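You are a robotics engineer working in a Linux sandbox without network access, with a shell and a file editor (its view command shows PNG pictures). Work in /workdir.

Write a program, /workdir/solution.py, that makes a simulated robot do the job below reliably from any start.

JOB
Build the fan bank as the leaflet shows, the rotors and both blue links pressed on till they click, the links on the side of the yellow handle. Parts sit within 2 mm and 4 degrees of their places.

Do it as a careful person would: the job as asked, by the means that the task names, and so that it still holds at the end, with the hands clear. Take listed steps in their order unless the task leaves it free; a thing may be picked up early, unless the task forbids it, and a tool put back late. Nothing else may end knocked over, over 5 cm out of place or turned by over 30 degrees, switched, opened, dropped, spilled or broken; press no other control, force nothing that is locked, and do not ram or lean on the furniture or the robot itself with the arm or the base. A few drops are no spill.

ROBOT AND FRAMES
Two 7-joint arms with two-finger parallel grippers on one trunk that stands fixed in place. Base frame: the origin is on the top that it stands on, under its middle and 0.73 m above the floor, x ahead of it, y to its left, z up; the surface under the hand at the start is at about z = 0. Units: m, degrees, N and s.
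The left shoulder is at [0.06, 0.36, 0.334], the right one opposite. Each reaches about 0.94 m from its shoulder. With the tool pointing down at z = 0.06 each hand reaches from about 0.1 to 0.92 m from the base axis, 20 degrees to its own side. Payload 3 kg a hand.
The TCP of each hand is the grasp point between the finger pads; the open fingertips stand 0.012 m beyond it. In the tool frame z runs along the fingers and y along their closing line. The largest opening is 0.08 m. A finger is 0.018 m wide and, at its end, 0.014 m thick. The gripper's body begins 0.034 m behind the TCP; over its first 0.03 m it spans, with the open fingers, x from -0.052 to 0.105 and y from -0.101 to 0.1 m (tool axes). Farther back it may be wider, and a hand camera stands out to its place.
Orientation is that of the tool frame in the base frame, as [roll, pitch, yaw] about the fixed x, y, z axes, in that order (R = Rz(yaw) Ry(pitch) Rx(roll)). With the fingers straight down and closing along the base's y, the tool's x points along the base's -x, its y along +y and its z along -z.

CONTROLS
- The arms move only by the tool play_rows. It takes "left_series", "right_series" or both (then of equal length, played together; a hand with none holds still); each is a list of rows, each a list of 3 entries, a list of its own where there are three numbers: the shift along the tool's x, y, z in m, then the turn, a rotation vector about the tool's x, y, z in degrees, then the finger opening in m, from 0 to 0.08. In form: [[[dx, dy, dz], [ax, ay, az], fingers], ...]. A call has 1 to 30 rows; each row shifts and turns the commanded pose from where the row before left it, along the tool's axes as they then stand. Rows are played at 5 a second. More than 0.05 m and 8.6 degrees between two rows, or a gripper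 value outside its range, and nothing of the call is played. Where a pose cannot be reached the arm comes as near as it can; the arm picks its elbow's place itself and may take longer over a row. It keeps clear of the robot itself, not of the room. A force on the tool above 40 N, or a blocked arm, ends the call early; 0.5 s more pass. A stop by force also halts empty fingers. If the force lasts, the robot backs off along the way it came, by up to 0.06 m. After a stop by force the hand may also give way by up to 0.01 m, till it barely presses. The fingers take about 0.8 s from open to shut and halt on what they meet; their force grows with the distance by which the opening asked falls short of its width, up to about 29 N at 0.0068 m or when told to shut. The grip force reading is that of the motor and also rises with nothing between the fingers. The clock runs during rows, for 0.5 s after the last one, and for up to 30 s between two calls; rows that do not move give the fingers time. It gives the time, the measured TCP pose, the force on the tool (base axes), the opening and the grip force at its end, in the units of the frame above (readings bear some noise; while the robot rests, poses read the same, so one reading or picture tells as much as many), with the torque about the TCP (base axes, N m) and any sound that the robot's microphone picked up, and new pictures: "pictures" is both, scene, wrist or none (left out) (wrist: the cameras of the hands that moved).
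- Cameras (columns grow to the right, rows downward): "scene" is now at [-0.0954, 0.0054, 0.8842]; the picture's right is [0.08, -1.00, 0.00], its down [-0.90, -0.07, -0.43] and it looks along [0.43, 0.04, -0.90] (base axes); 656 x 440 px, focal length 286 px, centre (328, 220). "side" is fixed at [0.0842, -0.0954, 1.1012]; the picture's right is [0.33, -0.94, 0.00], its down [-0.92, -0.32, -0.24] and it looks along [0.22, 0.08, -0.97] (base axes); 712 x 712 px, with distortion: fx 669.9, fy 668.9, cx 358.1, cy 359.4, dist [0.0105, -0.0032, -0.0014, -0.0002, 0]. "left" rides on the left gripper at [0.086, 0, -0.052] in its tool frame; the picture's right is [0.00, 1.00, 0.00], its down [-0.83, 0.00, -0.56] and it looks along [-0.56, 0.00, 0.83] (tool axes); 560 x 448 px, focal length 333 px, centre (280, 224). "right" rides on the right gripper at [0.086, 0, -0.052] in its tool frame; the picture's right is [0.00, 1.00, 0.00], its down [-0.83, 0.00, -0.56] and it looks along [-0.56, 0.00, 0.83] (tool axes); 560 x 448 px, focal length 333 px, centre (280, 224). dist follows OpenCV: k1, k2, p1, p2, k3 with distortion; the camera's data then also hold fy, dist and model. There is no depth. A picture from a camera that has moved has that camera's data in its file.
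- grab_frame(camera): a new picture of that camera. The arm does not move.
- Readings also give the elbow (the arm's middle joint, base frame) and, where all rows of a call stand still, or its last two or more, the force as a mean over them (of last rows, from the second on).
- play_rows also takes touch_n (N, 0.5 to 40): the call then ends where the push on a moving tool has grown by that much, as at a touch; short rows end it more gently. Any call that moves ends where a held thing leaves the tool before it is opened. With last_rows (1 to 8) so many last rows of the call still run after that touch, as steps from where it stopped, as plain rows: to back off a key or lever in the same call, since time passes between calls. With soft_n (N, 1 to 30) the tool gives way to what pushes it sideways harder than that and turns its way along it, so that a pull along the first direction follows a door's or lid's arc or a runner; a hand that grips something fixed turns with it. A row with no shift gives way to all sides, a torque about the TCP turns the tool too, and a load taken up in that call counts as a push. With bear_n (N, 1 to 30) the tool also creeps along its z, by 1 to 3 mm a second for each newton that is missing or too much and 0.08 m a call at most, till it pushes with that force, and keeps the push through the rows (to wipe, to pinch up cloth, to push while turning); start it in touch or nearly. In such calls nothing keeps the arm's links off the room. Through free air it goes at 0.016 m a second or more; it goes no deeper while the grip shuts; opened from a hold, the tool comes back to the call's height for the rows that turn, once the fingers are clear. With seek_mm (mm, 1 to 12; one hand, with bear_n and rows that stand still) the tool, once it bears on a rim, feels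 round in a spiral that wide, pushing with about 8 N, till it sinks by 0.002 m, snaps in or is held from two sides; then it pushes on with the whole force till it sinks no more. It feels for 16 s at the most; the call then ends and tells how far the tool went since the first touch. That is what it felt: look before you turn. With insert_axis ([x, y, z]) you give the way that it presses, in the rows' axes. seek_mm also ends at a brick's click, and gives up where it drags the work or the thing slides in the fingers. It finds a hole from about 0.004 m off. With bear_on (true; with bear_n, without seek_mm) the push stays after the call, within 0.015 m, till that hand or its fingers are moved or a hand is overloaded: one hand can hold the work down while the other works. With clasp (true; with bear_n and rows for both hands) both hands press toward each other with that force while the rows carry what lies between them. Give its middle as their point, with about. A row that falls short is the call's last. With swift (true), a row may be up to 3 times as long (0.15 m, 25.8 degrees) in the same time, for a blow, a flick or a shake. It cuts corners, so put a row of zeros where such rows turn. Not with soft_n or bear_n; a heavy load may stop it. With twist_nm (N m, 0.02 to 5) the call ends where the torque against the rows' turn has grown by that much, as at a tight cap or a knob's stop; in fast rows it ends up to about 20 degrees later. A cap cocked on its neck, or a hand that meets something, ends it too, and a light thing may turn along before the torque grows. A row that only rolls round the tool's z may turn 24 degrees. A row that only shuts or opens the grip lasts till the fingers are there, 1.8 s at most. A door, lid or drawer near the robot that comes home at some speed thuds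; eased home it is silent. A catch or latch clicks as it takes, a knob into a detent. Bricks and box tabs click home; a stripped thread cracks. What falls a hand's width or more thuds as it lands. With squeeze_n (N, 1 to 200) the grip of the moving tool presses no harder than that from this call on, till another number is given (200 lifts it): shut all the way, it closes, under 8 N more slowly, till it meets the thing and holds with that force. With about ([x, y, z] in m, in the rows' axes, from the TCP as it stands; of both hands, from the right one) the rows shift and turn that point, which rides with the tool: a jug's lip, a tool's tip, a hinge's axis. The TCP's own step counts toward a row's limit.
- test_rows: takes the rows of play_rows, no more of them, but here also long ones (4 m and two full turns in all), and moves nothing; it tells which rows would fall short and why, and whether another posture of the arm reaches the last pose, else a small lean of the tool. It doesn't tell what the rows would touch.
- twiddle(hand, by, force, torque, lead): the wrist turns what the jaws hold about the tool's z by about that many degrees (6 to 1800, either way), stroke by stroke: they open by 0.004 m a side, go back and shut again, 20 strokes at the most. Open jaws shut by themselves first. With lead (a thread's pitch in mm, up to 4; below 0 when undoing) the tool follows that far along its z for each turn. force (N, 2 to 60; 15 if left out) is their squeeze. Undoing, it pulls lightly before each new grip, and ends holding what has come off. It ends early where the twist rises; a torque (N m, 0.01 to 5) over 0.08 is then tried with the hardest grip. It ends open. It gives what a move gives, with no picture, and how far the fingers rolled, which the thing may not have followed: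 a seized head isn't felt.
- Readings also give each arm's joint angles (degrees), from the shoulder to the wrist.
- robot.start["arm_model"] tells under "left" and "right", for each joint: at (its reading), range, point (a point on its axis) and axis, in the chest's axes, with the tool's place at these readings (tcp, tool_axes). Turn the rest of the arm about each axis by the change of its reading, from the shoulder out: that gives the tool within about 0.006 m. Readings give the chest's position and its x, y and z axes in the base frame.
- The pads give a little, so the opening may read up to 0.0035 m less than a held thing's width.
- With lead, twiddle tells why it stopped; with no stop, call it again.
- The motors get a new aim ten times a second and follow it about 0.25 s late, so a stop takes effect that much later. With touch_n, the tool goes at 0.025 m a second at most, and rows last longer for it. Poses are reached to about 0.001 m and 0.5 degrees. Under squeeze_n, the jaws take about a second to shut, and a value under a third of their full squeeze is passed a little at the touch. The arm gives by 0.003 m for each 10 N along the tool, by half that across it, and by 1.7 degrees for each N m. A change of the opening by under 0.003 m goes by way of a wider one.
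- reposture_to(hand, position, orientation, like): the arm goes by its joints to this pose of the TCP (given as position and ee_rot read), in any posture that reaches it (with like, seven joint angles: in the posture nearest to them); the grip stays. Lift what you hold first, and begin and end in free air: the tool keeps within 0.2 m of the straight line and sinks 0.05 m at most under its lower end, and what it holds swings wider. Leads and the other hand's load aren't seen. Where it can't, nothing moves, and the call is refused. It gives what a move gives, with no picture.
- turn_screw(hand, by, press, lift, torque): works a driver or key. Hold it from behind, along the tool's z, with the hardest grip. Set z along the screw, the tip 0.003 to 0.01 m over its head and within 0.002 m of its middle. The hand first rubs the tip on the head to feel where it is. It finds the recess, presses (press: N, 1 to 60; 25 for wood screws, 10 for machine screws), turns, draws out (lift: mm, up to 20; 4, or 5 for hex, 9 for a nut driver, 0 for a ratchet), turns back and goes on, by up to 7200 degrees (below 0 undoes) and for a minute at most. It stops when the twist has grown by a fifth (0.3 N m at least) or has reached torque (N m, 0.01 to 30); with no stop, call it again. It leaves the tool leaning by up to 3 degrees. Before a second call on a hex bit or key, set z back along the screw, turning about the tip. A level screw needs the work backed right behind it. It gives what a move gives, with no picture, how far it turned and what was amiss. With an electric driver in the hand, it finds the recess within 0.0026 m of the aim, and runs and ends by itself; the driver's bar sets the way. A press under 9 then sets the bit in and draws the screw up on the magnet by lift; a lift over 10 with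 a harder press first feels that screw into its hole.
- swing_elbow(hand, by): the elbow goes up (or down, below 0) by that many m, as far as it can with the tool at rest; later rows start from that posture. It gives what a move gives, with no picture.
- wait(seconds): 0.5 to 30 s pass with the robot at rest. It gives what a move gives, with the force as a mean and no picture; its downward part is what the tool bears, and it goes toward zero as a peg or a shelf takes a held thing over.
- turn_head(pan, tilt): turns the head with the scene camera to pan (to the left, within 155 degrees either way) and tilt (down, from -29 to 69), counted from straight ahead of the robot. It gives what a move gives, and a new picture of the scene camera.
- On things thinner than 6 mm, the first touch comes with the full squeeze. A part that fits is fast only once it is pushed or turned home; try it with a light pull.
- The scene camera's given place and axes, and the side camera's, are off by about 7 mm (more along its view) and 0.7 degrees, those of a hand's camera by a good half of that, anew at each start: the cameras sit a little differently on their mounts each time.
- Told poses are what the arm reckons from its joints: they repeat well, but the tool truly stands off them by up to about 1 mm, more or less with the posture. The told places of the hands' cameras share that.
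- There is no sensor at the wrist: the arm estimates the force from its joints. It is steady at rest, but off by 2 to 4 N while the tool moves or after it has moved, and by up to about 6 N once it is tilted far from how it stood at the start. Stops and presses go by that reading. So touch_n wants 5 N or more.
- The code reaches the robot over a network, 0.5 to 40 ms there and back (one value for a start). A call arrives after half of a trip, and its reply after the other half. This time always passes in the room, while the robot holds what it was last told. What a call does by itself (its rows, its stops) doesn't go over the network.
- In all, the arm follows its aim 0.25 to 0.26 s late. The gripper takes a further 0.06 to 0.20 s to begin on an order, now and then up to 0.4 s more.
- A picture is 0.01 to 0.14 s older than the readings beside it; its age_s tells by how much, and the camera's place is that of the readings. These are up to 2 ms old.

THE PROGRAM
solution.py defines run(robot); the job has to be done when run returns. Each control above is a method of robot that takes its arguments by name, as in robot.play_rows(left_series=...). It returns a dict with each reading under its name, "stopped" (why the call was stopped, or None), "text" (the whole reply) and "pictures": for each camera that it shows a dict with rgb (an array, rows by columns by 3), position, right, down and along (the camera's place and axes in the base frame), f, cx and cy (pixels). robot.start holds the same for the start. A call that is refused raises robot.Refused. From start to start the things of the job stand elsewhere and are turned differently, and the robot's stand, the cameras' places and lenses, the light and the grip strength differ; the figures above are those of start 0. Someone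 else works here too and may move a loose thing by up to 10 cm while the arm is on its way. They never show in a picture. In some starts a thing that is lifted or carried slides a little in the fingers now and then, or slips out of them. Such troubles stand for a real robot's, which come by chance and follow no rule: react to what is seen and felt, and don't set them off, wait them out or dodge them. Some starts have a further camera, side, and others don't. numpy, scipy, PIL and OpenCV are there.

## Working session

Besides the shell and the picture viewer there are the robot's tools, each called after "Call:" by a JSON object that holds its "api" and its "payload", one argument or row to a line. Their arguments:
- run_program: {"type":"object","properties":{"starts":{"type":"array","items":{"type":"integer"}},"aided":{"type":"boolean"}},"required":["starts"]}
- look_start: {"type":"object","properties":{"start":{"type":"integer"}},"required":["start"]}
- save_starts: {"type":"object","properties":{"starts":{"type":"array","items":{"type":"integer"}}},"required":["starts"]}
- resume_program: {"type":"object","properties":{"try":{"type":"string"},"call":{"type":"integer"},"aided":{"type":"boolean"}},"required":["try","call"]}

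Start 0 reads:
clock: 0.0
left_position: [0.5629, 0.1257, 0.3419]
left_ee_rot: [180.0, 0.0, -180.0]
left_wrist_force: [0.0, 0.0, 0.0]
left_moment: [0.0, 0.0, 0.0]
left_width: 0.0801
left_grip_force: 0.0
left_joint angles: [18.9, 0.8, 6.1, 116.0, -0.1, 63.2, 25.1]
left_elbow: [0.1391, 0.3239, 0.649]
right_position: [0.5373, -0.3226, 0.2838]
right_ee_rot: [180.0, 0.0, 180.0]
right_wrist_force: [0.0, 0.0, 0.0]
right_moment: [0.0, 0.0, 0.0]
right_width: 0.0801
right_grip_force: 0.1
right_joint angles: [1.3, -8.4, 3.1, 135.8, 0.6, 52.6, 4.0]
right_elbow: [0.0949, -0.3549, 0.659]
chest position: [0.0001, -0.0001, 0.334]
chest axes: [[1.0, 0.0, 0.0], [0.0, 1.0, 0.0], [0.0, 0.0, 1.0]]
head pan, tilt: [4.7, 64.5]
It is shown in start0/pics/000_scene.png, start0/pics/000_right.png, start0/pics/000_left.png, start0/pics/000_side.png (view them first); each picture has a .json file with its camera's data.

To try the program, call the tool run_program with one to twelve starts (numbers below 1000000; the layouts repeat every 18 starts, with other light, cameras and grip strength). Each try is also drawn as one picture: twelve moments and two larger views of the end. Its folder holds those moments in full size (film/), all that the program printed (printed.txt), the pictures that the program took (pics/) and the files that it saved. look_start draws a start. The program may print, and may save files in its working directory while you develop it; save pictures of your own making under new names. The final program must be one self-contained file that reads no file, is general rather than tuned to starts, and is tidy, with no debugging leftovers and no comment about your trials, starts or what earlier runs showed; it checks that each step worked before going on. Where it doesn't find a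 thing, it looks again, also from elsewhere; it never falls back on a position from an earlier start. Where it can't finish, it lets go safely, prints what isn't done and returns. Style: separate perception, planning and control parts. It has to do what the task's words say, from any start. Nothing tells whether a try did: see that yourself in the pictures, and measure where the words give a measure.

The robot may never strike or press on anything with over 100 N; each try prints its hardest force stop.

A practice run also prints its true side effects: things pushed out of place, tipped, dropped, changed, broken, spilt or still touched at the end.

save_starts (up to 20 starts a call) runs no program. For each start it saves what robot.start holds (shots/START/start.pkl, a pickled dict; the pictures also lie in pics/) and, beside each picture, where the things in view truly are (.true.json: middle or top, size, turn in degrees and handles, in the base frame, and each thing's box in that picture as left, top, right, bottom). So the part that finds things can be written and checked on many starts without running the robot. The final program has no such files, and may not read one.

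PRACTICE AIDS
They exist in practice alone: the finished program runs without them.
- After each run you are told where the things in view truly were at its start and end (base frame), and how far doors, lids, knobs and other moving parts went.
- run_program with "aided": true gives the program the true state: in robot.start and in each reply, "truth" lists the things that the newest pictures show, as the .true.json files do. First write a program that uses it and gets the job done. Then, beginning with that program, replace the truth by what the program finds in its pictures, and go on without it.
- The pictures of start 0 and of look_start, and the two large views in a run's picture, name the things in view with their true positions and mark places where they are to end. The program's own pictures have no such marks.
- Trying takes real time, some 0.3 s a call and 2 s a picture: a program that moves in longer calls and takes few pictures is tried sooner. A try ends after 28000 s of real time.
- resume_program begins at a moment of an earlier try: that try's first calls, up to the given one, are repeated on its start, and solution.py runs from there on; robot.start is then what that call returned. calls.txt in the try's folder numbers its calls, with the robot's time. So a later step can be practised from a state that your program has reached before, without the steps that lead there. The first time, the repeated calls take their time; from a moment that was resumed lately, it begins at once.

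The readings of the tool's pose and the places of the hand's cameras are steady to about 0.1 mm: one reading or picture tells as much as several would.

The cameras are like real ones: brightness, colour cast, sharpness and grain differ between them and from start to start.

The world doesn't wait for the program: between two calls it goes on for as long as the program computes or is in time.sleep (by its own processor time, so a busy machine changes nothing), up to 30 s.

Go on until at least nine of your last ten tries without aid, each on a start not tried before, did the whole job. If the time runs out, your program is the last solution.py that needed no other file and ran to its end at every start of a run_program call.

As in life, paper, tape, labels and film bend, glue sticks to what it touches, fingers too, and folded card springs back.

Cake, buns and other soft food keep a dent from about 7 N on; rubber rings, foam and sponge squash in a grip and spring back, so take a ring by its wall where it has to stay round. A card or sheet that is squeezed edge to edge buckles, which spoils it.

```bash
cd /workdir; ls -laR . | head -50; for f in start0/pics/*.json; do echo $f; cat $f; echo; done; nproc; free -g; python3 -V; pip list 2>/dev/null
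```

```text
.:
total 16
drwxr-xr-x  4 agent agent 4096 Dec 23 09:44 .
drwxr-xr-x 22 root  root  4096 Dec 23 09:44 ..
drwxr-xr-x  2 agent agent 4096 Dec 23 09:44 pics
drwxr-xr-x  3 agent agent 4096 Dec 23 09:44 start0

./pics:
total 8
drwxr-xr-x 2 agent agent 4096 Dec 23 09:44 .
drwxr-xr-x 4 agent agent 4096 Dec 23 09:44 ..

./start0:
total 12
drwxr-xr-x 3 agent agent 4096 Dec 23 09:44 .
drwxr-xr-x 4 agent agent 4096 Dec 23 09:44 ..
drwxr-xr-x 2 agent agent 4096 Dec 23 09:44 pics

./start0/pics:
total 1768
drwxr-xr-x 2 agent agent   4096 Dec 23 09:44 .
drwxr-xr-x 3 agent agent   4096 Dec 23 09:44 ..
-rw-r--r-- 1 agent agent    196 Jan  1  1970 000_left.json
-rw-r--r-- 1 agent agent 381728 Jan  1  1970 000_left.png
-rw-r--r-- 1 agent agent    195 Jan  1  1970 000_right.json
-rw-r--r-- 1 agent agent 351094 Jan  1  1970 000_right.png
-rw-r--r-- 1 agent agent    198 Jan  1  1970 000_scene.json
-rw-r--r-- 1 agent agent 439810 Jan  1  1970 000_scene.png
-rw-r--r-- 1 agent agent    279 Jan  1  1970 000_side.json
-rw-r--r-- 1 agent agent 604859 Jan  1  1970 000_side.png
start0/pics/000_left.json
{"position": [0.4763, 0.1247, 0.394], "right": [0.0017, 1.0, -0.0005], "down": [0.8269, -0.0012, 0.5624], "along": [0.5624, -0.0014, -0.8269], "f": 333.2, "cx": 280.0, "cy": 224.0, "age_s": 0.122}
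start0/pics/000_right.json
{"position": [0.4507, -0.3231, 0.3353], "right": [0.0017, 1.0, -0.0006], "down": [0.827, -0.001, 0.5622], "along": [0.5622, -0.0015, -0.827], "f": 333.2, "cx": 280.0, "cy": 224.0, "age_s": 0.113}
start0/pics/000_scene.json
{"position": [-0.0954, 0.0054, 0.8842], "right": [0.0822, -0.9966, 0.0], "down": [-0.8996, -0.0742, -0.4303], "along": [0.4288, 0.0354, -0.9027], "f": 285.9, "cx": 328.0, "cy": 220.0, "age_s": 0.13}
start0/pics/000_side.json
{"position": [0.0842, -0.0954, 1.1012], "right": [0.3344, -0.9424, 0.0], "down": [-0.9154, -0.3248, -0.2378], "along": [0.2241, 0.0795, -0.9713], "f": 669.9, "cx": 358.1, "cy": 359.4, "fy": 668.9, "dist": [0.0105, -0.0032, -0.0014, -0.0002, 0], "model": "radial", "age_s": 0.101}
2
               total        used        free      shared  buff/cache   available
Mem:               3           0           3           0           0           3
Swap:              0           0           0
Python 3.13.15
```

View /workdir/start0/pics/000_scene.png

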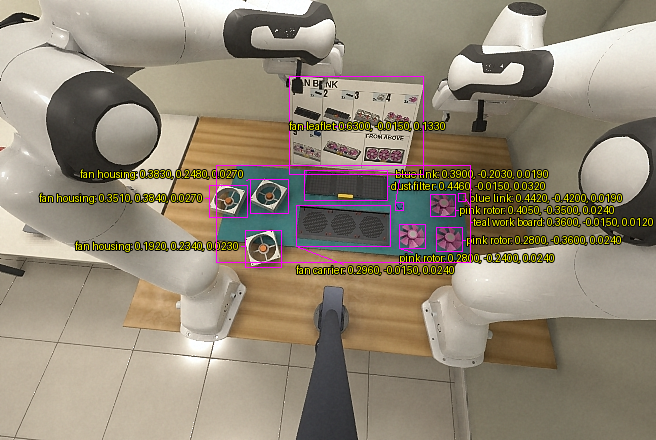

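View /workdir/start0/pics/000_side.png

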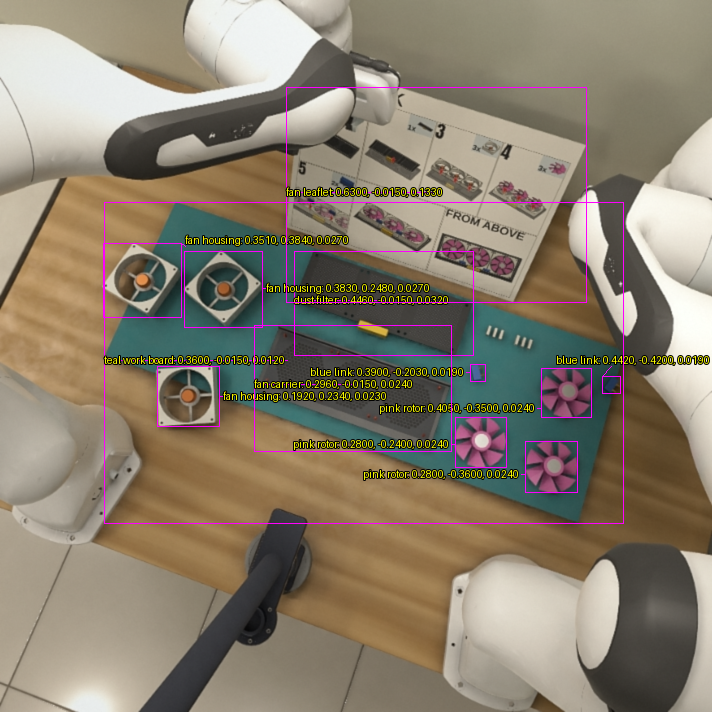

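View /workdir/start0/pics/000_left.png

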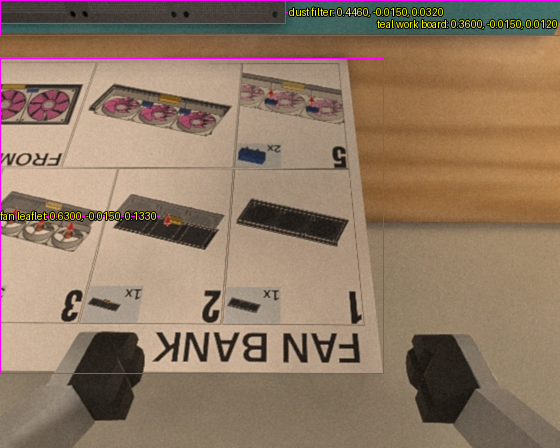

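View /workdir/start0/pics/000_right.png

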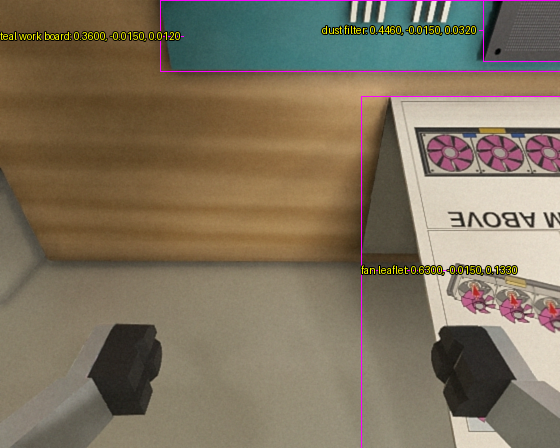

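Call:
{"api": "save_starts", "payload": {
  "starts": [0,1,2,3,4,5,6,7,8,9,10,11,12,13,14,15,16,17]
}}

```text
shots/0: start.pkl, pics/000_scene.true.json, pics/000_right.true.json, pics/000_left.true.json, pics/000_side.true.json
shots/1: start.pkl, pics/000_scene.true.json, pics/000_right.true.json, pics/000_left.true.json, pics/000_side.true.json
shots/2: start.pkl, pics/000_scene.true.json, pics/000_right.true.json, pics/000_left.true.json, pics/000_side.true.json
shots/3: start.pkl, pics/000_scene.true.json, pics/000_right.true.json, pics/000_left.true.json, pics/000_side.true.json
shots/4: start.pkl, pics/000_scene.true.json, pics/000_right.true.json, pics/000_left.true.json, pics/000_side.true.json
shots/5: start.pkl, pics/000_scene.true.json, pics/000_right.true.json, pics/000_left.true.json, pics/000_side.true.json
shots/6: start.pkl, pics/000_scene.true.json, pics/000_right.true.json, pics/000_left.true.json, pics/000_side.true.json
shots/7: start.pkl, pics/000_scene.true.json, pics/000_right.true.json, pics/000_left.true.json, pics/000_side.true.json
shots/8: start.pkl, pics/000_scene.true.json, pics/000_right.true.json, pics/000_left.true.json, pics/000_side.true.json
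shots/9: start.pkl, pics/000_scene.true.json, pics/000_right.true.json, pics/000_left.true.json, pics/000_side.true.json
shots/10: start.pkl, pics/000_scene.true.json, pics/000_right.true.json, pics/000_left.true.json, pics/000_side.true.json
shots/11: start.pkl, pics/000_scene.true.json, pics/000_right.true.json, pics/000_left.true.json, pics/000_side.true.json
shots/12: start.pkl, pics/000_scene.true.json, pics/000_right.true.json, pics/000_left.true.json, pics/000_side.true.json
shots/13: start.pkl, pics/000_scene.true.json, pics/000_right.true.json, pics/000_left.true.json, pics/000_side.true.json
shots/14: start.pkl, pics/000_scene.true.json, pics/000_right.true.json, pics/000_left.true.json, pics/000_side.true.json
shots/15: start.pkl, pics/000_scene.true.json, pics/000_right.true.json, pics/000_left.true.json, pics/000_side.true.json
shots/16: start.pkl, pics/000_scene.true.json, pics/000_right.true.json, pics/000_left.true.json, pics/000_side.true.json
shots/17: start.pkl, pics/000_scene.true.json, pics/000_right.true.json, pics/000_left.true.json, pics/000_side.true.json
```

```bash
cd /workdir; ls -R shots/0 shots/1; cat shots/0/pics/000_side.true.json; echo; python3 -c "
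import pickle
d=pickle.load(open('shots/0/start.pkl','rb'))
for k,v in d.items():
    if k=='pictures':
        for c,p in v.items(): print(c,{a:(b if a!='rgb' else b.shape) for a,b in p.items()})
    else: print(k,':',v)
"; python3 -c "import numpy,scipy,cv2,PIL;print(numpy.__version__,scipy.__version__,cv2.__version__,PIL.__version__)"; python3 -c "import matplotlib"
```

```text
shots/0:
pics
start.pkl

shots/0/pics:
000_left.json
000_left.png
000_left.true.json
000_right.json
000_right.png
000_right.true.json
000_scene.json
000_scene.png
000_scene.true.json
000_side.json
000_side.png
000_side.true.json

shots/1:
pics
start.pkl

shots/1/pics:
000_left.json
000_left.png
000_left.true.json
000_right.json
000_right.png
000_right.true.json
000_scene.json
000_scene.png
000_scene.true.json
000_side.json
000_side.png
000_side.true.json
{"time_s": 0.0, "things": [{"name": "dust filter", "centre": [0.446, -0.015, 0.032], "size": [0.288, 0.108, 0.018], "yaw": -90.0, "tilt": 0, "foot_top_z": [0.023, 0.041], "box": [294, 251, 473, 355]}, {"name": "fan housing", "centre": [0.192, 0.234, 0.023], "size": [0.092, 0.092, 0.025], "yaw": 23.0, "tilt": 11, "foot_top_z": [0.0, 0.047], "box": [157, 366, 219, 426]}, {"name": "fan housing", "centre": [0.351, 0.384, 0.027], "size": [0.092, 0.092, 0.025], "yaw": -101.0, "tilt": 0, "foot_top_z": [0.014, 0.039], "box": [103, 243, 181, 317]}, {"name": "fan housing", "centre": [0.383, 0.248, 0.027], "size": [0.092, 0.092, 0.025], "yaw": -21.0, "tilt": 0, "foot_top_z": [0.014, 0.039], "box": [184, 251, 262, 327]}, {"name": "pink rotor", "centre": [0.28, -0.24, 0.024], "size": [0.083, 0.083, 0.02], "yaw": -90.0, "tilt": 0, "foot_top_z": [0.014, 0.034], "box": [455, 417, 506, 467]}, {"name": "pink rotor", "centre": [0.28, -0.36, 0.024], "size": [0.083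, 0.083, 0.02], "yaw": -90.0, "tilt": 0, "foot_top_z": [0.014, 0.034], "box": [525, 441, 577, 492]}, {"name": "pink rotor", "centre": [0.405, -0.35, 0.024], "size": [0.083, 0.083, 0.02], "yaw": -90.0, "tilt": 0, "foot_top_z": [0.014, 0.034], "box": [541, 368, 591, 417]}, {"name": "blue link", "centre": [0.442, -0.42, 0.019], "size": [0.026, 0.009, 0.02], "yaw": 162.0, "tilt": 90, "foot_top_z": [0.014, 0.023], "box": [602, 376, 620, 393]}, {"name": "blue link", "centre": [0.39, -0.203, 0.019], "size": [0.026, 0.009, 0.02], "yaw": -150.0, "tilt": 90, "foot_top_z": [0.014, 0.023], "box": [470, 364, 485, 381]}, {"name": "fan leaflet", "centre": [0.63, -0.015, 0.133], "size": [0.42, 0.193, 0.265], "yaw": -90.0, "tilt": 0, "foot_top_z": [0.0, 0.265], "box": [286, 87, 586, 302]}, {"name": "teal work board", "centre": [0.36, -0.015, 0.012], "size": [0.82, 0.3, 0.023], "yaw": -90.0, "tilt": 0, "foot_top_z": [0.0, 0.023], "box": [104, 202, 623, 523]}, {"name": "fan carrier", "centre": [0.296, -0.015, 0.024], "size": [0.304, 0.116, 0.02], "yaw": -90.0, "tilt": 0, "foot_top_z": [0.014, 0.034], "box": [254, 325, 451, 451]}]}
stopped : None
text : clock: 0.0
left_position: [0.5629, 0.1257, 0.3419]
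left_ee_rot: [180.0, 0.0, -180.0]
left_wrist_force: [0.0, 0.0, 0.0]
left_moment: [0.0, 0.0, 0.0]
left_width: 0.0801
left_grip_force: 0.0
left_joint angles: [18.9, 0.8, 6.1, 116.0, -0.1, 63.2, 25.1]
left_elbow: [0.1391, 0.3239, 0.649]
right_position: [0.5373, -0.3226, 0.2838]
right_ee_rot: [180.0, 0.0, 180.0]
right_wrist_force: [0.0, 0.0, 0.0]
right_moment: [0.0, 0.0, 0.0]
right_width: 0.0801
right_grip_force: 0.1
right_joint angles: [1.3, -8.4, 3.1, 135.8, 0.6, 52.6, 4.0]
right_elbow: [0.0949, -0.3549, 0.659]
chest position: [0.0001, -0.0001, 0.334]
chest axes: [[1.0, 0.0, 0.0], [0.0, 1.0, 0.0], [0.0, 0.0, 1.0]]
head pan, tilt: [4.7, 64.5]
clock : 0.0
left_position : [0.5629, 0.1257, 0.3419]
left_ee_rot : [180.0, 0.0, -180.0]
left_wrist_force : [0.0, 0.0, 0.0]
left_moment : [0.0, 0.0, 0.0]
left_width : 0.0801
left_grip_force : 0.0
left_joint angles : [18.9, 0.8, 6.1, 116.0, -0.1, 63.2, 25.1]
left_elbow : [0.1391, 0.3239, 0.649]
right_position : [0.5373, -0.3226, 0.2838]
right_ee_rot : [180.0, 0.0, 180.0]
right_wrist_force : [0.0, 0.0, 0.0]
right_moment : [0.0, 0.0, 0.0]
right_width : 0.0801
right_grip_force : 0.1
right_joint angles : [1.3, -8.4, 3.1, 135.8, 0.6, 52.6, 4.0]
right_elbow : [0.0949, -0.3549, 0.659]
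chest position : [0.0001, -0.0001, 0.334]
chest axes : [[1.0, 0.0, 0.0], [0.0, 1.0, 0.0], [0.0, 0.0, 1.0]]
head pan, tilt : [4.7, 64.5]
scene {'position': array([-0.0954,  0.0054,  0.8842]), 'right': array([ 0.0822, -0.9966,  0.    ]), 'down': array([-0.8996, -0.0742, -0.4303]), 'along': array([ 0.4288,  0.0354, -0.9027]), 'f': 285.9, 'cx': 328.0, 'cy': 220.0, 'age_s': 0.13, 'rgb': (440, 656, 3)}
right {'position': array([ 0.4507, -0.3231,  0.3353]), 'right': array([ 1.7e-03,  1.0e+00, -6.0e-04]), 'down': array([ 0.827 , -0.001 ,  0.5622]), 'along': array([ 0.5622, -0.0015, -0.827 ]), 'f': 333.2, 'cx': 280.0, 'cy': 224.0, 'age_s': 0.113, 'rgb': (448, 560, 3)}
left {'position': array([0.4763, 0.1247, 0.394 ]), 'right': array([ 1.7e-03,  1.0e+00, -5.0e-04]), 'down': array([ 0.8269, -0.0012,  0.5624]), 'along': array([ 0.5624, -0.0014, -0.8269]), 'f': 333.2, 'cx': 280.0, 'cy': 224.0, 'age_s': 0.122, 'rgb': (448, 560, 3)}
side {'position': array([ 0.0842, -0.0954,  1.1012]), 'right': array([ 0.3344, -0.9424,  0.    ]), 'down': array([-0.9154, -0.3248, -0.2378]), 'along': array([ 0.2241,  0.0795, -0.9713]), 'f': 669.9, 'cx': 358.1, 'cy': 359.4, 'fy': 668.9, 'dist': array([ 0.0105, -0.0032, -0.0014, -0.0002,  0.    ]), 'model': 'radial', 'age_s': 0.101, 'rgb': (712, 712, 3)}
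arm_model : {'left': {'at': [18.93, 0.83, 6.07, 116.02, -0.11, 63.16, 25.06], 'range': [[-164.0, 164.0], [-99.0, 99.0], [-164.0, 164.0], [6.0, 174.0], [-164.0, 164.0], [-33.0, 179.0], [-209.0, 119.0]], 'point': [[0.06, 0.36, 0.0], [0.06, 0.36, 0.0], [0.0643, 0.3585, 0.316], [0.1391, 0.3237, 0.3148], [0.4833, 0.163, 0.215], [0.4833, 0.163, 0.215], [0.5631, 0.1257, 0.108]], 'axis': [[0.0, 0.0, -1.0], [0.3244, 0.9459, 0.0], [-0.0137, 0.0047, -0.9999], [0.4226, 0.9063, -0.0015], [-0.8084, 0.3777, 0.4515], [0.4234, 0.906, 0.0002], [-0.0001, -0.0002, 1.0]], 'slides': [False, False, False, False, False, False, False], 'tcp': [0.5631, 0.1258, 0.008], 'tool_axes': [[-1.0, -0.0002, -0.0001], [-0.0002, 1.0, 0.0002], [0.0001, 0.0002, -1.0]]}, 'right': {'at': [1.33, -8.4, 3.09, 135.79, 0.57, 52.59, 4.02], 'range': [[-164.0, 164.0], [-99.0, 99.0], [-164.0, 164.0], [6.0, 174.0], [-164.0, 164.0], [-33.0, 179.0], [-209.0, 119.0]], 'point': [[0.06, -0.36, 0.0], [0.06, -0.36, 0.0], [0.0139, -0.3611, 0.3126], [0.0952, -0.3547, 0.3247], [0.4495, -0.3289, 0.157], [0.4495, -0.3289, 0.157], [0.5373, -0.3227, 0.05]], 'axis': [[0.0, 0.0, 1.0], [-0.0232, 0.9997, 0.0], [-0.146, -0.0034, 0.9893], [-0.0764, 0.997, -0.0079], [0.7924, 0.0559, -0.6074], [-0.0703, 0.9975, 0.0], [0.0001, 0.0001, -1.0]], 'slides': [False, False, False, False, False, False, False], 'tcp': [0.5373, -0.3227, -0.05], 'tool_axes': [[-1.0, -0.0003, -0.0001], [-0.0003, 1.0, 0.0001], [0.0001, 0.0001, -1.0]]}}
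2.3.5 1.16.1 4.12.0 12.3.0Traceback (most recent call last):
  File "<string>", line 1, in <module>
    import matplotlib
ModuleNotFoundError: No module named 'matplotlib'
```

```bash
cd /workdir; python3 -c "
import json,glob,pickle
for s in range(18):
    th={}
    d=pickle.load(open(f'shots/{s}/start.pkl','rb'))
    print('== start',s, list(d['pictures'].keys()), d['left_position'], d['right_position'], d['left_ee_rot'],d['right_ee_rot'], d['head pan, tilt'], d['chest position'])
    for f in sorted(glob.glob(f'shots/{s}/pics/*.true.json')):
        for t in json.load(open(f))['things']:
            th[(t['name'],tuple(t['centre']))]=t
    for k in sorted(th):
        t=th[k]; print('  ',t['name'],t['centre'],t['size'],t['yaw'],t['tilt'],t['foot_top_z'], {a:b for a,b in t.items() if a not in ('name','centre','size','yaw','tilt','foot_top_z','box')} or '')
"
```

```text
== start 0 ['scene', 'right', 'left', 'side'] [0.5629, 0.1257, 0.3419] [0.5373, -0.3226, 0.2838] [180.0, 0.0, -180.0] [180.0, 0.0, 180.0] [4.7, 64.5] [0.0001, -0.0001, 0.334]
   blue link [0.39, -0.203, 0.019] [0.026, 0.009, 0.02] -150.0 90 [0.014, 0.023] 
   blue link [0.442, -0.42, 0.019] [0.026, 0.009, 0.02] 162.0 90 [0.014, 0.023] 
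   dust filter [0.446, -0.015, 0.032] [0.288, 0.108, 0.018] -90.0 0 [0.023, 0.041] 
   fan carrier [0.296, -0.015, 0.024] [0.304, 0.116, 0.02] -90.0 0 [0.014, 0.034] 
   fan housing [0.192, 0.234, 0.023] [0.092, 0.092, 0.025] 23.0 11 [0.0, 0.047] 
   fan housing [0.351, 0.384, 0.027] [0.092, 0.092, 0.025] -101.0 0 [0.014, 0.039] 
   fan housing [0.383, 0.248, 0.027] [0.092, 0.092, 0.025] -21.0 0 [0.014, 0.039] 
   fan leaflet [0.63, -0.015, 0.133] [0.42, 0.193, 0.265] -90.0 0 [0.0, 0.265] 
   pink rotor [0.28, -0.36, 0.024] [0.083, 0.083, 0.02] -90.0 0 [0.014, 0.034] 
   pink rotor [0.28, -0.24, 0.024] [0.083, 0.083, 0.02] -90.0 0 [0.014, 0.034] 
   pink rotor [0.405, -0.35, 0.024] [0.083, 0.083, 0.02] -90.0 0 [0.014, 0.034] 
   teal work board [0.36, -0.015, 0.012] [0.82, 0.3, 0.023] -90.0 0 [0.0, 0.023] 
== start 1 ['scene', 'right', 'left', 'side'] [0.6064, -0.1079, 0.2545] [0.3787, -0.5549, 0.3191] [-179.9, 0.0, 180.0] [-180.0, 0.0, -180.0] [-11.7, 67.0] [-0.0001, -0.0, 0.334]
   blue link [0.143, -0.19, 0.01] [0.026, 0.009, 0.02] 138.0 0 [0.0, 0.02] 
   blue link [0.448, -0.376, 0.019] [0.026, 0.009, 0.02] 77.0 90 [0.014, 0.023] 
   dust filter [0.396, -0.165, 0.032] [0.288, 0.108, 0.018] -90.0 0 [0.023, 0.041] 
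   fan carrier [0.246, -0.165, 0.024] [0.304, 0.116, 0.02] -90.0 0 [0.014, 0.034] 
   fan housing [0.168, 0.246, 0.027] [0.092, 0.092, 0.025] -33.0 14 [0.0, 0.054] 
   fan housing [0.177, 0.103, 0.027] [0.092, 0.092, 0.025] 101.0 0 [0.014, 0.039] 
   fan housing [0.412, 0.19, 0.027] [0.092, 0.092, 0.025] 59.0 0 [0.014, 0.039] 
   fan leaflet [0.58, -0.165, 0.133] [0.42, 0.193, 0.265] -90.0 0 [0.0, 0.265] 
   pink rotor [0.23, -0.51, 0.024] [0.083, 0.083, 0.02] -90.0 0 [0.014, 0.034] 
   pink rotor [0.23, -0.39, 0.024] [0.083, 0.083, 0.02] -90.0 0 [0.014, 0.034] 
   pink rotor [0.355, -0.5, 0.024] [0.083, 0.083, 0.02] -90.0 0 [0.014, 0.034] 
   teal work board [0.31, -0.165, 0.012] [0.82, 0.3, 0.023] -90.0 0 [0.0, 0.023] 
== start 2 ['scene', 'right', 'left', 'side'] [0.5576, 0.05, 0.3115] [0.4068, -0.3996, 0.3039] [180.0, 0.0, -180.0] [-179.9, 0.0, -179.7] [1.9, 65.8] [-0.0002, 0.0, 0.3339]
   blue link [0.207, -0.502, 0.01] [0.026, 0.009, 0.02] 93.0 0 [0.0, 0.02] 
   blue link [0.364, -0.242, 0.019] [0.026, 0.009, 0.02] 50.0 90 [0.014, 0.023] 
   dust filter [0.396, -0.065, 0.032] [0.288, 0.108, 0.018] -90.0 0 [0.023, 0.041] 
   fan carrier [0.246, -0.065, 0.024] [0.304, 0.116, 0.02] -90.0 0 [0.014, 0.034] 
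   fan housing [0.162, 0.172, 0.027] [0.092, 0.092, 0.025] 130.0 0 [0.014, 0.039] 
   fan housing [0.28, 0.366, 0.023] [0.092, 0.092, 0.025] 43.0 10 [0.0, 0.047] 
   fan housing [0.387, 0.178, 0.027] [0.092, 0.092, 0.025] 95.0 0 [0.014, 0.039] 
   fan leaflet [0.58, -0.065, 0.133] [0.42, 0.193, 0.265] -90.0 0 [0.0, 0.265] 
   pink rotor [0.23, -0.41, 0.024] [0.083, 0.083, 0.02] -90.0 0 [0.014, 0.034] 
   pink rotor [0.23, -0.29, 0.024] [0.083, 0.083, 0.02] -90.0 0 [0.014, 0.034] 
   pink rotor [0.355, -0.4, 0.024] [0.083, 0.083, 0.02] -90.0 0 [0.014, 0.034] 
   teal work board [0.31, -0.065, 0.012] [0.82, 0.3, 0.023] -90.0 0 [0.0, 0.023] 
== start 3 ['scene', 'right', 'left', 'side'] [0.5182, 0.0428, 0.3359] [0.4967, -0.4193, 0.309] [179.9, -0.1, 180.0] [180.0, -0.1, -179.9] [1.3, 61.0] [-0.0001, 0.0003, 0.334]
   blue link [0.492, -0.307, 0.019] [0.026, 0.009, 0.02] 94.0 90 [0.014, 0.023] 
   blue link [0.504, -0.264, 0.019] [0.026, 0.009, 0.02] -65.0 90 [0.014, 0.023] 
   dust filter [0.449, -0.039, 0.032] [0.288, 0.108, 0.018] 88.0 0 [0.023, 0.041] 
   fan carrier [0.296, -0.015, 0.024] [0.304, 0.116, 0.02] -90.0 0 [0.014, 0.034] 
   fan housing [0.285, 0.213, 0.027] [0.092, 0.092, 0.025] -90.0 0 [0.014, 0.039] 
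   fan housing [0.314, 0.43, 0.02] [0.092, 0.092, 0.025] -90.0 10 [0.0, 0.041] 
   fan housing [0.476, 0.279, 0.027] [0.092, 0.092, 0.025] -164.0 0 [0.014, 0.039] 
   fan leaflet [0.63, -0.015, 0.133] [0.42, 0.193, 0.265] -90.0 0 [0.0, 0.265] 
   pink rotor [0.28, -0.36, 0.024] [0.083, 0.083, 0.02] -90.0 0 [0.014, 0.034] 
   pink rotor [0.28, -0.24, 0.024] [0.083, 0.083, 0.02] -90.0 0 [0.014, 0.034] 
   pink rotor [0.405, -0.35, 0.024] [0.083, 0.083, 0.02] -90.0 0 [0.014, 0.034] 
   teal work board [0.36, -0.015, 0.012] [0.82, 0.3, 0.023] -90.0 0 [0.0, 0.023] 
== start 4 ['scene', 'right', 'left', 'side'] [0.5556, -0.0708, 0.3169] [0.3918, -0.4759, 0.2733] [-180.0, 0.0, -179.9] [180.0, 0.0, 180.0] [-19.6, 64.2] [-0.0, 0.0001, 0.334]
   blue link [0.36, -0.337, 0.019] [0.026, 0.009, 0.02] 11.0 90 [0.014, 0.023] 
   blue link [0.5, -0.299, 0.019] [0.026, 0.009, 0.02] -117.0 90 [0.014, 0.023] 
   dust filter [0.446, -0.115, 0.032] [0.288, 0.108, 0.018] -90.0 0 [0.023, 0.041] 
   fan carrier [0.296, -0.115, 0.024] [0.304, 0.116, 0.02] -90.0 0 [0.014, 0.034] 
   fan housing [0.248, 0.121, 0.027] [0.092, 0.092, 0.025] -166.0 0 [0.014, 0.039] 
   fan housing [0.253, 0.244, 0.027] [0.092, 0.092, 0.025] 175.0 0 [0.014, 0.039] 
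   fan housing [0.451, 0.161, 0.027] [0.092, 0.092, 0.025] -11.0 0 [0.014, 0.039] 
   fan leaflet [0.63, -0.115, 0.133] [0.42, 0.193, 0.265] -90.0 0 [0.0, 0.265] 
   pink rotor [0.28, -0.46, 0.024] [0.083, 0.083, 0.02] -90.0 0 [0.014, 0.034] 
   pink rotor [0.28, -0.34, 0.024] [0.083, 0.083, 0.02] -90.0 0 [0.014, 0.034] 
   pink rotor [0.405, -0.45, 0.024] [0.083, 0.083, 0.02] -90.0 0 [0.014, 0.034] 
   teal work board [0.36, -0.115, 0.012] [0.82, 0.3, 0.023] -90.0 0 [0.0, 0.023] 
== start 5 ['scene', 'right', 'left', 'side'] [0.5518, -0.0943, 0.2745] [0.3581, -0.4678, 0.3225] [-180.0, 0.0, -179.9] [180.0, 0.0, 180.0] [-6.7, 63.6] [-0.0001, 0.0001, 0.334]
   blue link [0.413, -0.293, 0.019] [0.026, 0.009, 0.02] -144.0 90 [0.014, 0.023] 
   blue link [0.505, -0.425, 0.019] [0.026, 0.009, 0.02] -147.0 90 [0.014, 0.023] 
   dust filter [0.446, -0.115, 0.032] [0.288, 0.108, 0.018] -90.0 0 [0.023, 0.041] 
   fan carrier [0.296, -0.115, 0.024] [0.304, 0.116, 0.02] -90.0 0 [0.014, 0.034] 
   fan housing [0.213, 0.259, 0.027] [0.092, 0.092, 0.025] 116.0 0 [0.014, 0.039] 
   fan housing [0.319, 0.104, 0.027] [0.092, 0.092, 0.025] 12.0 0 [0.014, 0.039] 
   fan housing [0.378, 0.228, 0.027] [0.092, 0.092, 0.025] -103.0 0 [0.014, 0.039] 
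   fan leaflet [0.63, -0.115, 0.133] [0.42, 0.193, 0.265] -90.0 0 [0.0, 0.265] 
   pink rotor [0.28, -0.46, 0.024] [0.083, 0.083, 0.02] -90.0 0 [0.014, 0.034] 
   pink rotor [0.28, -0.34, 0.024] [0.083, 0.083, 0.02] -90.0 0 [0.014, 0.034] 
   pink rotor [0.405, -0.45, 0.024] [0.083, 0.083, 0.02] -90.0 0 [0.014, 0.034] 
   teal work board [0.36, -0.115, 0.012] [0.82, 0.3, 0.023] -90.0 0 [0.0, 0.023] 
== start 6 ['scene', 'right', 'left', 'side'] [0.5895, -0.0643, 0.2529] [0.4498, -0.5041, 0.2568] [179.9, 0.0, -179.9] [-180.0, 0.0, -179.9] [-17.5, 66.0] [0.0, -0.0, 0.3339]
   blue link [0.214, -0.168, 0.019] [0.026, 0.009, 0.02] 74.0 90 [0.014, 0.023] 
   blue link [0.345, -0.538, 0.005] [0.026, 0.009, 0.02] 0.0 90 [0.0, 0.009] 
   dust filter [0.446, -0.115, 0.032] [0.288, 0.108, 0.018] -90.0 0 [0.023, 0.041] 
   fan carrier [0.296, -0.115, 0.024] [0.304, 0.116, 0.02] -90.0 0 [0.014, 0.034] 
   fan housing [0.187, 0.109, 0.022] [0.092, 0.092, 0.025] 8.0 11 [0.0, 0.045] 
   fan housing [0.197, 0.241, 0.024] [0.092, 0.092, 0.025] -100.0 13 [0.0, 0.048] 
   fan housing [0.335, 0.127, 0.027] [0.092, 0.092, 0.025] 89.0 0 [0.014, 0.039] 
   fan leaflet [0.626, -0.104, 0.133] [0.42, 0.193, 0.265] -89.0 0 [0.0, 0.265] 
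   pink rotor [0.28, -0.46, 0.024] [0.083, 0.083, 0.02] -90.0 0 [0.014, 0.034] 
   pink rotor [0.28, -0.34, 0.024] [0.083, 0.083, 0.02] -90.0 0 [0.014, 0.034] 
   pink rotor [0.405, -0.45, 0.024] [0.083, 0.083, 0.02] -90.0 0 [0.014, 0.034] 
   teal work board [0.36, -0.115, 0.012] [0.82, 0.3, 0.023] -90.0 0 [0.0, 0.023] 
== start 7 ['scene', 'right', 'left', 'side'] [0.5436, 0.109, 0.2893] [0.5758, -0.3212, 0.2765] [-179.9, 0.1, -180.0] [180.0, 0.0, -180.0] [7.2, 61.2] [-0.0, 0.0001, 0.3341]
   blue link [0.411, -0.155, 0.019] [0.026, 0.009, 0.02] -117.0 90 [0.014, 0.023] 
   blue link [0.477, -0.278, 0.019] [0.026, 0.009, 0.02] 150.0 90 [0.014, 0.023] 
   dust filter [0.446, 0.035, 0.032] [0.288, 0.108, 0.018] -90.0 0 [0.023, 0.041] 
   fan carrier [0.296, 0.035, 0.024] [0.304, 0.116, 0.02] -90.0 0 [0.014, 0.034] 
   fan housing [0.285, 0.263, 0.027] [0.092, 0.092, 0.025] -90.0 0 [0.014, 0.039] 
   fan housing [0.306, 0.469, 0.022] [0.092, 0.092, 0.025] 85.0 11 [0.0, 0.044] 
   fan housing [0.471, 0.334, 0.027] [0.092, 0.092, 0.025] -167.0 0 [0.014, 0.039] 
   fan leaflet [0.63, 0.035, 0.133] [0.42, 0.193, 0.265] -90.0 0 [0.0, 0.265] 
   pink rotor [0.28, -0.31, 0.024] [0.083, 0.083, 0.02] -90.0 0 [0.014, 0.034] 
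   pink rotor [0.28, -0.19, 0.024] [0.083, 0.083, 0.02] -90.0 0 [0.014, 0.034] 
   pink rotor [0.405, -0.3, 0.024] [0.083, 0.083, 0.02] -90.0 0 [0.014, 0.034] 
   teal work board [0.36, 0.035, 0.012] [0.82, 0.3, 0.023] -90.0 0 [0.0, 0.023] 
== start 8 ['scene', 'right', 'left', 'side'] [0.6289, 0.1872, 0.2984] [0.4769, -0.3215, 0.2574] [-180.0, 0.1, -179.9] [-179.9, 0.0, 179.9] [-3.2, 62.5] [-0.0001, -0.0001, 0.3341]
   blue link [0.184, -0.163, 0.005] [0.026, 0.009, 0.02] 54.0 90 [0.0, 0.009] 
   blue link [0.512, -0.316, 0.019] [0.026, 0.009, 0.02] -115.0 90 [0.014, 0.023] 
   dust filter [0.451, 0.073, 0.032] [0.288, 0.108, 0.018] 84.0 0 [0.023, 0.041] 
   fan housing [0.285, 0.263, 0.027] [0.092, 0.092, 0.025] -90.0 0 [0.014, 0.039] 
   fan housing [0.308, 0.388, 0.027] [0.092, 0.092, 0.025] -176.0 0 [0.014, 0.039] 
   fan housing [0.501, 0.331, 0.027] [0.092, 0.092, 0.025] -10.0 0 [0.014, 0.039] 
   fan leaflet [0.631, 0.026, 0.133] [0.42, 0.193, 0.265] -90.0 0 [0.0, 0.265] 
   pink rotor [0.28, -0.31, 0.024] [0.083, 0.083, 0.02] -90.0 0 [0.014, 0.034] 
   pink rotor [0.28, -0.19, 0.024] [0.083, 0.083, 0.02] -90.0 0 [0.014, 0.034] 
   pink rotor [0.405, -0.3, 0.024] [0.083, 0.083, 0.02] -90.0 0 [0.014, 0.034] 
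   teal work board [0.36, 0.035, 0.012] [0.82, 0.3, 0.023] -90.0 0 [0.0, 0.023] 
== start 9 ['scene', 'right', 'left', 'side'] [0.5179, 0.0232, 0.3387] [0.4792, -0.4541, 0.3242] [-179.9, 0.0, -179.9] [-180.0, 0.0, -179.9] [-9.7, 61.6] [0.0002, -0.0001, 0.3343]
   blue link [0.475, -0.305, 0.019] [0.026, 0.009, 0.02] -2.0 90 [0.014, 0.023] 
   blue link [0.495, -0.386, 0.019] [0.026, 0.009, 0.02] 159.0 90 [0.014, 0.023] 
   dust filter [0.446, -0.015, 0.032] [0.288, 0.108, 0.018] -90.0 0 [0.023, 0.041] 
   fan carrier [0.296, -0.015, 0.024] [0.304, 0.116, 0.02] -90.0 0 [0.014, 0.034] 
   fan housing [0.218, 0.211, 0.027] [0.092, 0.092, 0.025] -108.0 0 [0.014, 0.039] 
   fan housing [0.265, 0.352, 0.027] [0.092, 0.092, 0.025] 77.0 0 [0.014, 0.039] 
   fan housing [0.425, 0.296, 0.027] [0.092, 0.092, 0.025] -117.0 0 [0.014, 0.039] 
   fan leaflet [0.63, -0.015, 0.133] [0.42, 0.193, 0.265] -90.0 0 [0.0, 0.265] 
   pink rotor [0.28, -0.36, 0.024] [0.083, 0.083, 0.02] -90.0 0 [0.014, 0.034] 
   pink rotor [0.28, -0.24, 0.024] [0.083, 0.083, 0.02] -90.0 0 [0.014, 0.034] 
   pink rotor [0.405, -0.35, 0.024] [0.083, 0.083, 0.02] -90.0 0 [0.014, 0.034] 
   teal work board [0.36, -0.015, 0.012] [0.82, 0.3, 0.023] -90.0 0 [0.0, 0.023] 
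== start 10 ['scene', 'right', 'left', 'side'] [0.628, -0.02, 0.3489] [0.3903, -0.3559, 0.3404] [-180.0, -0.1, -179.9] [-179.9, -0.1, -180.0] [-1.1, 63.3] [-0.0001, -0.0003, 0.334]
   blue link [0.327, -0.318, 0.019] [0.026, 0.009, 0.02] -156.0 90 [0.014, 0.023] 
   blue link [0.478, -0.368, 0.01] [0.026, 0.009, 0.02] -58.0 0 [0.0, 0.02] 
   dust filter [0.396, -0.065, 0.032] [0.288, 0.108, 0.018] -90.0 0 [0.023, 0.041] 
   fan housing [0.235, 0.163, 0.027] [0.092, 0.092, 0.025] -90.0 0 [0.014, 0.039] 
   fan housing [0.313, 0.319, 0.027] [0.092, 0.092, 0.025] 107.0 0 [0.014, 0.039] 
   fan housing [0.382, 0.178, 0.027] [0.092, 0.092, 0.025] 25.0 0 [0.014, 0.039] 
   fan leaflet [0.58, -0.065, 0.133] [0.42, 0.193, 0.265] -90.0 0 [0.0, 0.265] 
   pink rotor [0.23, -0.41, 0.024] [0.083, 0.083, 0.02] -90.0 0 [0.014, 0.034] 
   pink rotor [0.23, -0.29, 0.024] [0.083, 0.083, 0.02] -90.0 0 [0.014, 0.034] 
   pink rotor [0.355, -0.4, 0.024] [0.083, 0.083, 0.02] -90.0 0 [0.014, 0.034] 
   teal work board [0.31, -0.065, 0.012] [0.82, 0.3, 0.023] -90.0 0 [0.0, 0.023] 
== start 11 ['scene', 'right', 'left', 'side'] [0.5481, 0.0927, 0.3188] [0.5027, -0.4444, 0.266] [-179.9, 0.0, -179.9] [-180.0, -0.1, -180.0] [-6.3, 65.0] [0.0, -0.0, 0.334]
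   blue link [0.192, -0.049, 0.01] [0.026, 0.009, 0.02] -30.0 0 [0.0, 0.02] 
   blue link [0.426, -0.27, 0.019] [0.026, 0.009, 0.02] -149.0 90 [0.014, 0.023] 
   dust filter [0.446, -0.015, 0.032] [0.288, 0.108, 0.018] -90.0 0 [0.023, 0.041] 
   fan carrier [0.296, -0.015, 0.024] [0.304, 0.116, 0.02] -90.0 0 [0.014, 0.034] 
   fan housing [0.229, 0.234, 0.027] [0.092, 0.092, 0.025] -45.0 0 [0.014, 0.039] 
   fan housing [0.313, 0.382, 0.027] [0.092, 0.092, 0.025] -50.0 0 [0.014, 0.039] 
   fan housing [0.465, 0.35, 0.027] [0.092, 0.092, 0.025] 33.0 0 [0.014, 0.039] 
   fan leaflet [0.63, -0.015, 0.133] [0.42, 0.193, 0.265] -90.0 0 [0.0, 0.265] 
   pink rotor [0.28, -0.36, 0.024] [0.083, 0.083, 0.02] -90.0 0 [0.014, 0.034] 
   pink rotor [0.28, -0.24, 0.024] [0.083, 0.083, 0.02] -90.0 0 [0.014, 0.034] 
   pink rotor [0.405, -0.35, 0.024] [0.083, 0.083, 0.02] -90.0 0 [0.014, 0.034] 
   teal work board [0.36, -0.015, 0.012] [0.82, 0.3, 0.023] -90.0 0 [0.0, 0.023] 
== start 12 ['scene', 'right', 'left', 'side'] [0.5737, 0.149, 0.2494] [0.5628, -0.2633, 0.2831] [180.0, 0.0, 180.0] [179.9, 0.0, 179.5] [15.9, 63.4] [-0.0001, -0.0001, 0.334]
   blue link [0.293, -0.34, 0.01] [0.026, 0.009, 0.02] 12.0 0 [0.0, 0.02] 
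   blue link [0.426, -0.085, 0.019] [0.026, 0.009, 0.02] 102.0 90 [0.014, 0.023] 
   dust filter [0.446, 0.085, 0.032] [0.288, 0.108, 0.018] -90.0 0 [0.023, 0.041] 
   fan carrier [0.296, 0.085, 0.024] [0.304, 0.116, 0.02] -90.0 0 [0.014, 0.034] 
   fan housing [0.258, 0.458, 0.027] [0.092, 0.092, 0.025] 30.0 0 [0.014, 0.039] 
   fan housing [0.285, 0.313, 0.027] [0.092, 0.092, 0.025] -90.0 0 [0.014, 0.039] 
   fan housing [0.451, 0.334, 0.027] [0.092, 0.092, 0.025] 86.0 0 [0.014, 0.039] 
   fan leaflet [0.633, 0.034, 0.133] [0.42, 0.193, 0.265] -90.0 0 [0.0, 0.265] 
   pink rotor [0.28, -0.26, 0.024] [0.083, 0.083, 0.02] -90.0 0 [0.014, 0.034] 
   pink rotor [0.28, -0.14, 0.024] [0.083, 0.083, 0.02] -90.0 0 [0.014, 0.034] 
   pink rotor [0.405, -0.25, 0.024] [0.083, 0.083, 0.02] -90.0 0 [0.014, 0.034] 
   teal work board [0.36, 0.085, 0.012] [0.82, 0.3, 0.023] -90.0 0 [0.0, 0.023] 
== start 13 ['scene', 'right', 'left', 'side'] [0.461, 0.2473, 0.3457] [0.6277, -0.2957, 0.2545] [-180.0, -0.1, 180.0] [-179.9, 0.0, -180.0] [12.7, 60.1] [-0.0001, -0.0, 0.334]
   blue link [0.191, -0.016, 0.01] [0.026, 0.009, 0.02] -118.0 0 [0.0, 0.02] 
   blue link [0.192, -0.251, 0.01] [0.026, 0.009, 0.02] -106.0 0 [0.0, 0.02] 
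   dust filter [0.446, 0.085, 0.032] [0.288, 0.108, 0.018] -90.0 0 [0.023, 0.041] 
   fan carrier [0.296, 0.085, 0.024] [0.304, 0.116, 0.02] -90.0 0 [0.014, 0.034] 
   fan housing [0.285, 0.313, 0.027] [0.092, 0.092, 0.025] -90.0 0 [0.014, 0.039] 
   fan housing [0.298, 0.479, 0.027] [0.092, 0.092, 0.025] 22.0 0 [0.014, 0.039] 
   fan housing [0.445, 0.342, 0.027] [0.092, 0.092, 0.025] -13.0 0 [0.014, 0.039] 
   fan leaflet [0.628, 0.067, 0.133] [0.42, 0.193, 0.265] -90.0 0 [0.0, 0.265] 
   pink rotor [0.28, -0.26, 0.024] [0.083, 0.083, 0.02] -90.0 0 [0.014, 0.034] 
   pink rotor [0.28, -0.14, 0.024] [0.083, 0.083, 0.02] -90.0 0 [0.014, 0.034] 
   pink rotor [0.405, -0.25, 0.024] [0.083, 0.083, 0.02] -90.0 0 [0.014, 0.034] 
   teal work board [0.36, 0.085, 0.012] [0.82, 0.3, 0.023] -90.0 0 [0.0, 0.023] 
== start 14 ['scene', 'right', 'left', 'side'] [0.5531, -0.0856, 0.3509] [0.3609, -0.4874, 0.3316] [-180.0, 0.0, 180.0] [180.0, 0.0, -180.0] [-6.5, 65.1] [0.0, 0.0, 0.3339]
   blue link [0.356, -0.369, 0.019] [0.026, 0.009, 0.02] -17.0 90 [0.014, 0.023] 
   blue link [0.496, -0.371, 0.019] [0.026, 0.009, 0.02] 100.0 90 [0.014, 0.023] 
   dust filter [0.446, -0.115, 0.032] [0.288, 0.108, 0.018] -90.0 0 [0.023, 0.041] 
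   fan carrier [0.296, -0.115, 0.024] [0.304, 0.116, 0.02] -90.0 0 [0.014, 0.034] 
   fan housing [0.197, 0.275, 0.024] [0.092, 0.092, 0.025] -143.0 11 [0.0, 0.049] 
   fan housing [0.416, 0.239, 0.027] [0.092, 0.092, 0.025] -151.0 0 [0.014, 0.039] 
   fan housing [0.463, 0.105, 0.027] [0.092, 0.092, 0.025] -176.0 0 [0.014, 0.039] 
   fan leaflet [0.628, -0.09, 0.133] [0.42, 0.193, 0.265] -90.0 0 [0.0, 0.265] 
   pink rotor [0.28, -0.46, 0.024] [0.083, 0.083, 0.02] -90.0 0 [0.014, 0.034] 
   pink rotor [0.28, -0.34, 0.024] [0.083, 0.083, 0.02] -90.0 0 [0.014, 0.034] 
   pink rotor [0.405, -0.45, 0.024] [0.083, 0.083, 0.02] -90.0 0 [0.014, 0.034] 
   teal work board [0.36, -0.115, 0.012] [0.82, 0.3, 0.023] -90.0 0 [0.0, 0.023] 
== start 15 ['scene', 'right', 'left', 'side'] [0.5674, 0.0659, 0.3134] [0.4451, -0.3457, 0.326] [-180.0, 0.0, -180.0] [-179.9, 0.0, 180.0] [8.1, 60.3] [0.0001, 0.0001, 0.334]
   blue link [0.348, -0.23, 0.019] [0.026, 0.009, 0.02] 12.0 90 [0.014, 0.023] 
   blue link [0.483, -0.328, 0.019] [0.026, 0.009, 0.02] 66.0 90 [0.014, 0.023] 
   dust filter [0.446, -0.015, 0.032] [0.288, 0.108, 0.018] -90.0 0 [0.023, 0.041] 
   fan carrier [0.296, -0.015, 0.024] [0.304, 0.116, 0.02] -90.0 0 [0.014, 0.034] 
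   fan housing [0.245, 0.39, 0.027] [0.092, 0.092, 0.025] 169.0 0 [0.014, 0.039] 
   fan housing [0.267, 0.268, 0.027] [0.092, 0.092, 0.025] 85.0 0 [0.014, 0.039] 
   fan housing [0.399, 0.211, 0.027] [0.092, 0.092, 0.025] 96.0 0 [0.014, 0.039] 
   fan leaflet [0.63, -0.015, 0.133] [0.42, 0.193, 0.265] -90.0 0 [0.0, 0.265] 
   pink rotor [0.28, -0.36, 0.024] [0.083, 0.083, 0.02] -90.0 0 [0.014, 0.034] 
   pink rotor [0.28, -0.24, 0.024] [0.083, 0.083, 0.02] -90.0 0 [0.014, 0.034] 
   pink rotor [0.405, -0.35, 0.024] [0.083, 0.083, 0.02] -90.0 0 [0.014, 0.034] 
   teal work board [0.36, -0.015, 0.012] [0.82, 0.3, 0.023] -90.0 0 [0.0, 0.023] 
== start 16 ['scene', 'right', 'left', 'side'] [0.6463, 0.1826, 0.2554] [0.4797, -0.3492, 0.2726] [180.0, 0.0, -180.0] [-180.0, 0.0, -179.9] [5.0, 62.8] [0.0, -0.0, 0.3338]
   blue link [0.503, -0.27, 0.019] [0.026, 0.009, 0.02] -38.0 90 [0.014, 0.023] 
   blue link [0.527, -0.33, 0.01] [0.026, 0.009, 0.02] 151.0 0 [0.0, 0.02] 
   dust filter [0.446, -0.015, 0.032] [0.288, 0.108, 0.018] -90.0 0 [0.023, 0.041] 
   fan housing [0.287, 0.238, 0.027] [0.092, 0.092, 0.025] 71.0 0 [0.014, 0.039] 
   fan housing [0.325, 0.403, 0.025] [0.092, 0.092, 0.025] -105.0 14 [0.0, 0.05] 
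   fan housing [0.454, 0.25, 0.027] [0.092, 0.092, 0.025] -12.0 0 [0.014, 0.039] 
   fan leaflet [0.63, -0.015, 0.133] [0.42, 0.193, 0.265] -90.0 0 [0.0, 0.265] 
   pink rotor [0.28, -0.36, 0.024] [0.083, 0.083, 0.02] -90.0 0 [0.014, 0.034] 
   pink rotor [0.28, -0.24, 0.024] [0.083, 0.083, 0.02] -90.0 0 [0.014, 0.034] 
   pink rotor [0.405, -0.35, 0.024] [0.083, 0.083, 0.02] -90.0 0 [0.014, 0.034] 
   teal work board [0.36, -0.015, 0.012] [0.82, 0.3, 0.023] -90.0 0 [0.0, 0.023] 
== start 17 ['scene', 'right', 'left', 'side'] [0.5793, -0.0994, 0.3119] [0.3646, -0.4461, 0.3175] [180.0, 0.0, 180.0] [-179.9, 0.2, 179.9] [-13.6, 66.3] [0.0001, 0.0001, 0.334]
   blue link [0.405, -0.281, 0.019] [0.026, 0.009, 0.02] -4.0 90 [0.014, 0.023] 
   blue link [0.406, -0.349, 0.019] [0.026, 0.009, 0.02] -137.0 90 [0.014, 0.023] 
   dust filter [0.446, -0.115, 0.032] [0.288, 0.108, 0.018] -90.0 0 [0.023, 0.041] 
   fan carrier [0.296, -0.115, 0.024] [0.304, 0.116, 0.02] -90.0 0 [0.014, 0.034] 
   fan housing [0.206, 0.284, 0.026] [0.092, 0.092, 0.025] 103.0 15 [0.0, 0.052] 
   fan housing [0.285, 0.113, 0.027] [0.092, 0.092, 0.025] -90.0 0 [0.014, 0.039] 
   fan housing [0.458, 0.209, 0.027] [0.092, 0.092, 0.025] -85.0 0 [0.014, 0.039] 
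   fan leaflet [0.626, -0.098, 0.133] [0.42, 0.193, 0.265] -91.0 0 [0.0, 0.265] 
   pink rotor [0.28, -0.46, 0.024] [0.083, 0.083, 0.02] -90.0 0 [0.014, 0.034] 
   pink rotor [0.28, -0.34, 0.024] [0.083, 0.083, 0.02] -90.0 0 [0.014, 0.034] 
   pink rotor [0.405, -0.45, 0.024] [0.083, 0.083, 0.02] -90.0 0 [0.014, 0.034] 
   teal work board [0.36, -0.115, 0.012] [0.82, 0.3, 0.023] -90.0 0 [0.0, 0.023] 
```

```bash
cd /workdir; mkdir -p v; python3 -c "
import cv2,numpy as np,os
ims=[]
for s in range(18):
    im=cv2.imread(f'shots/{s}/pics/000_scene.png')
    c=im[40:340,130:560]
    c=cv2.resize(c,None,fx=1.4,fy=1.4,interpolation=cv2.INTER_CUBIC)
    cv2.putText(c,str(s),(5,30),0,1,(0,0,255),2)
    ims.append(c)
for k in range(2):
    cv2.imwrite(f'v/scenes{k}.png',np.vstack([np.hstack(ims[k*9+r*3:k*9+r*3+3]) for r in range(3)]))
"
```

```text
(no output)
```

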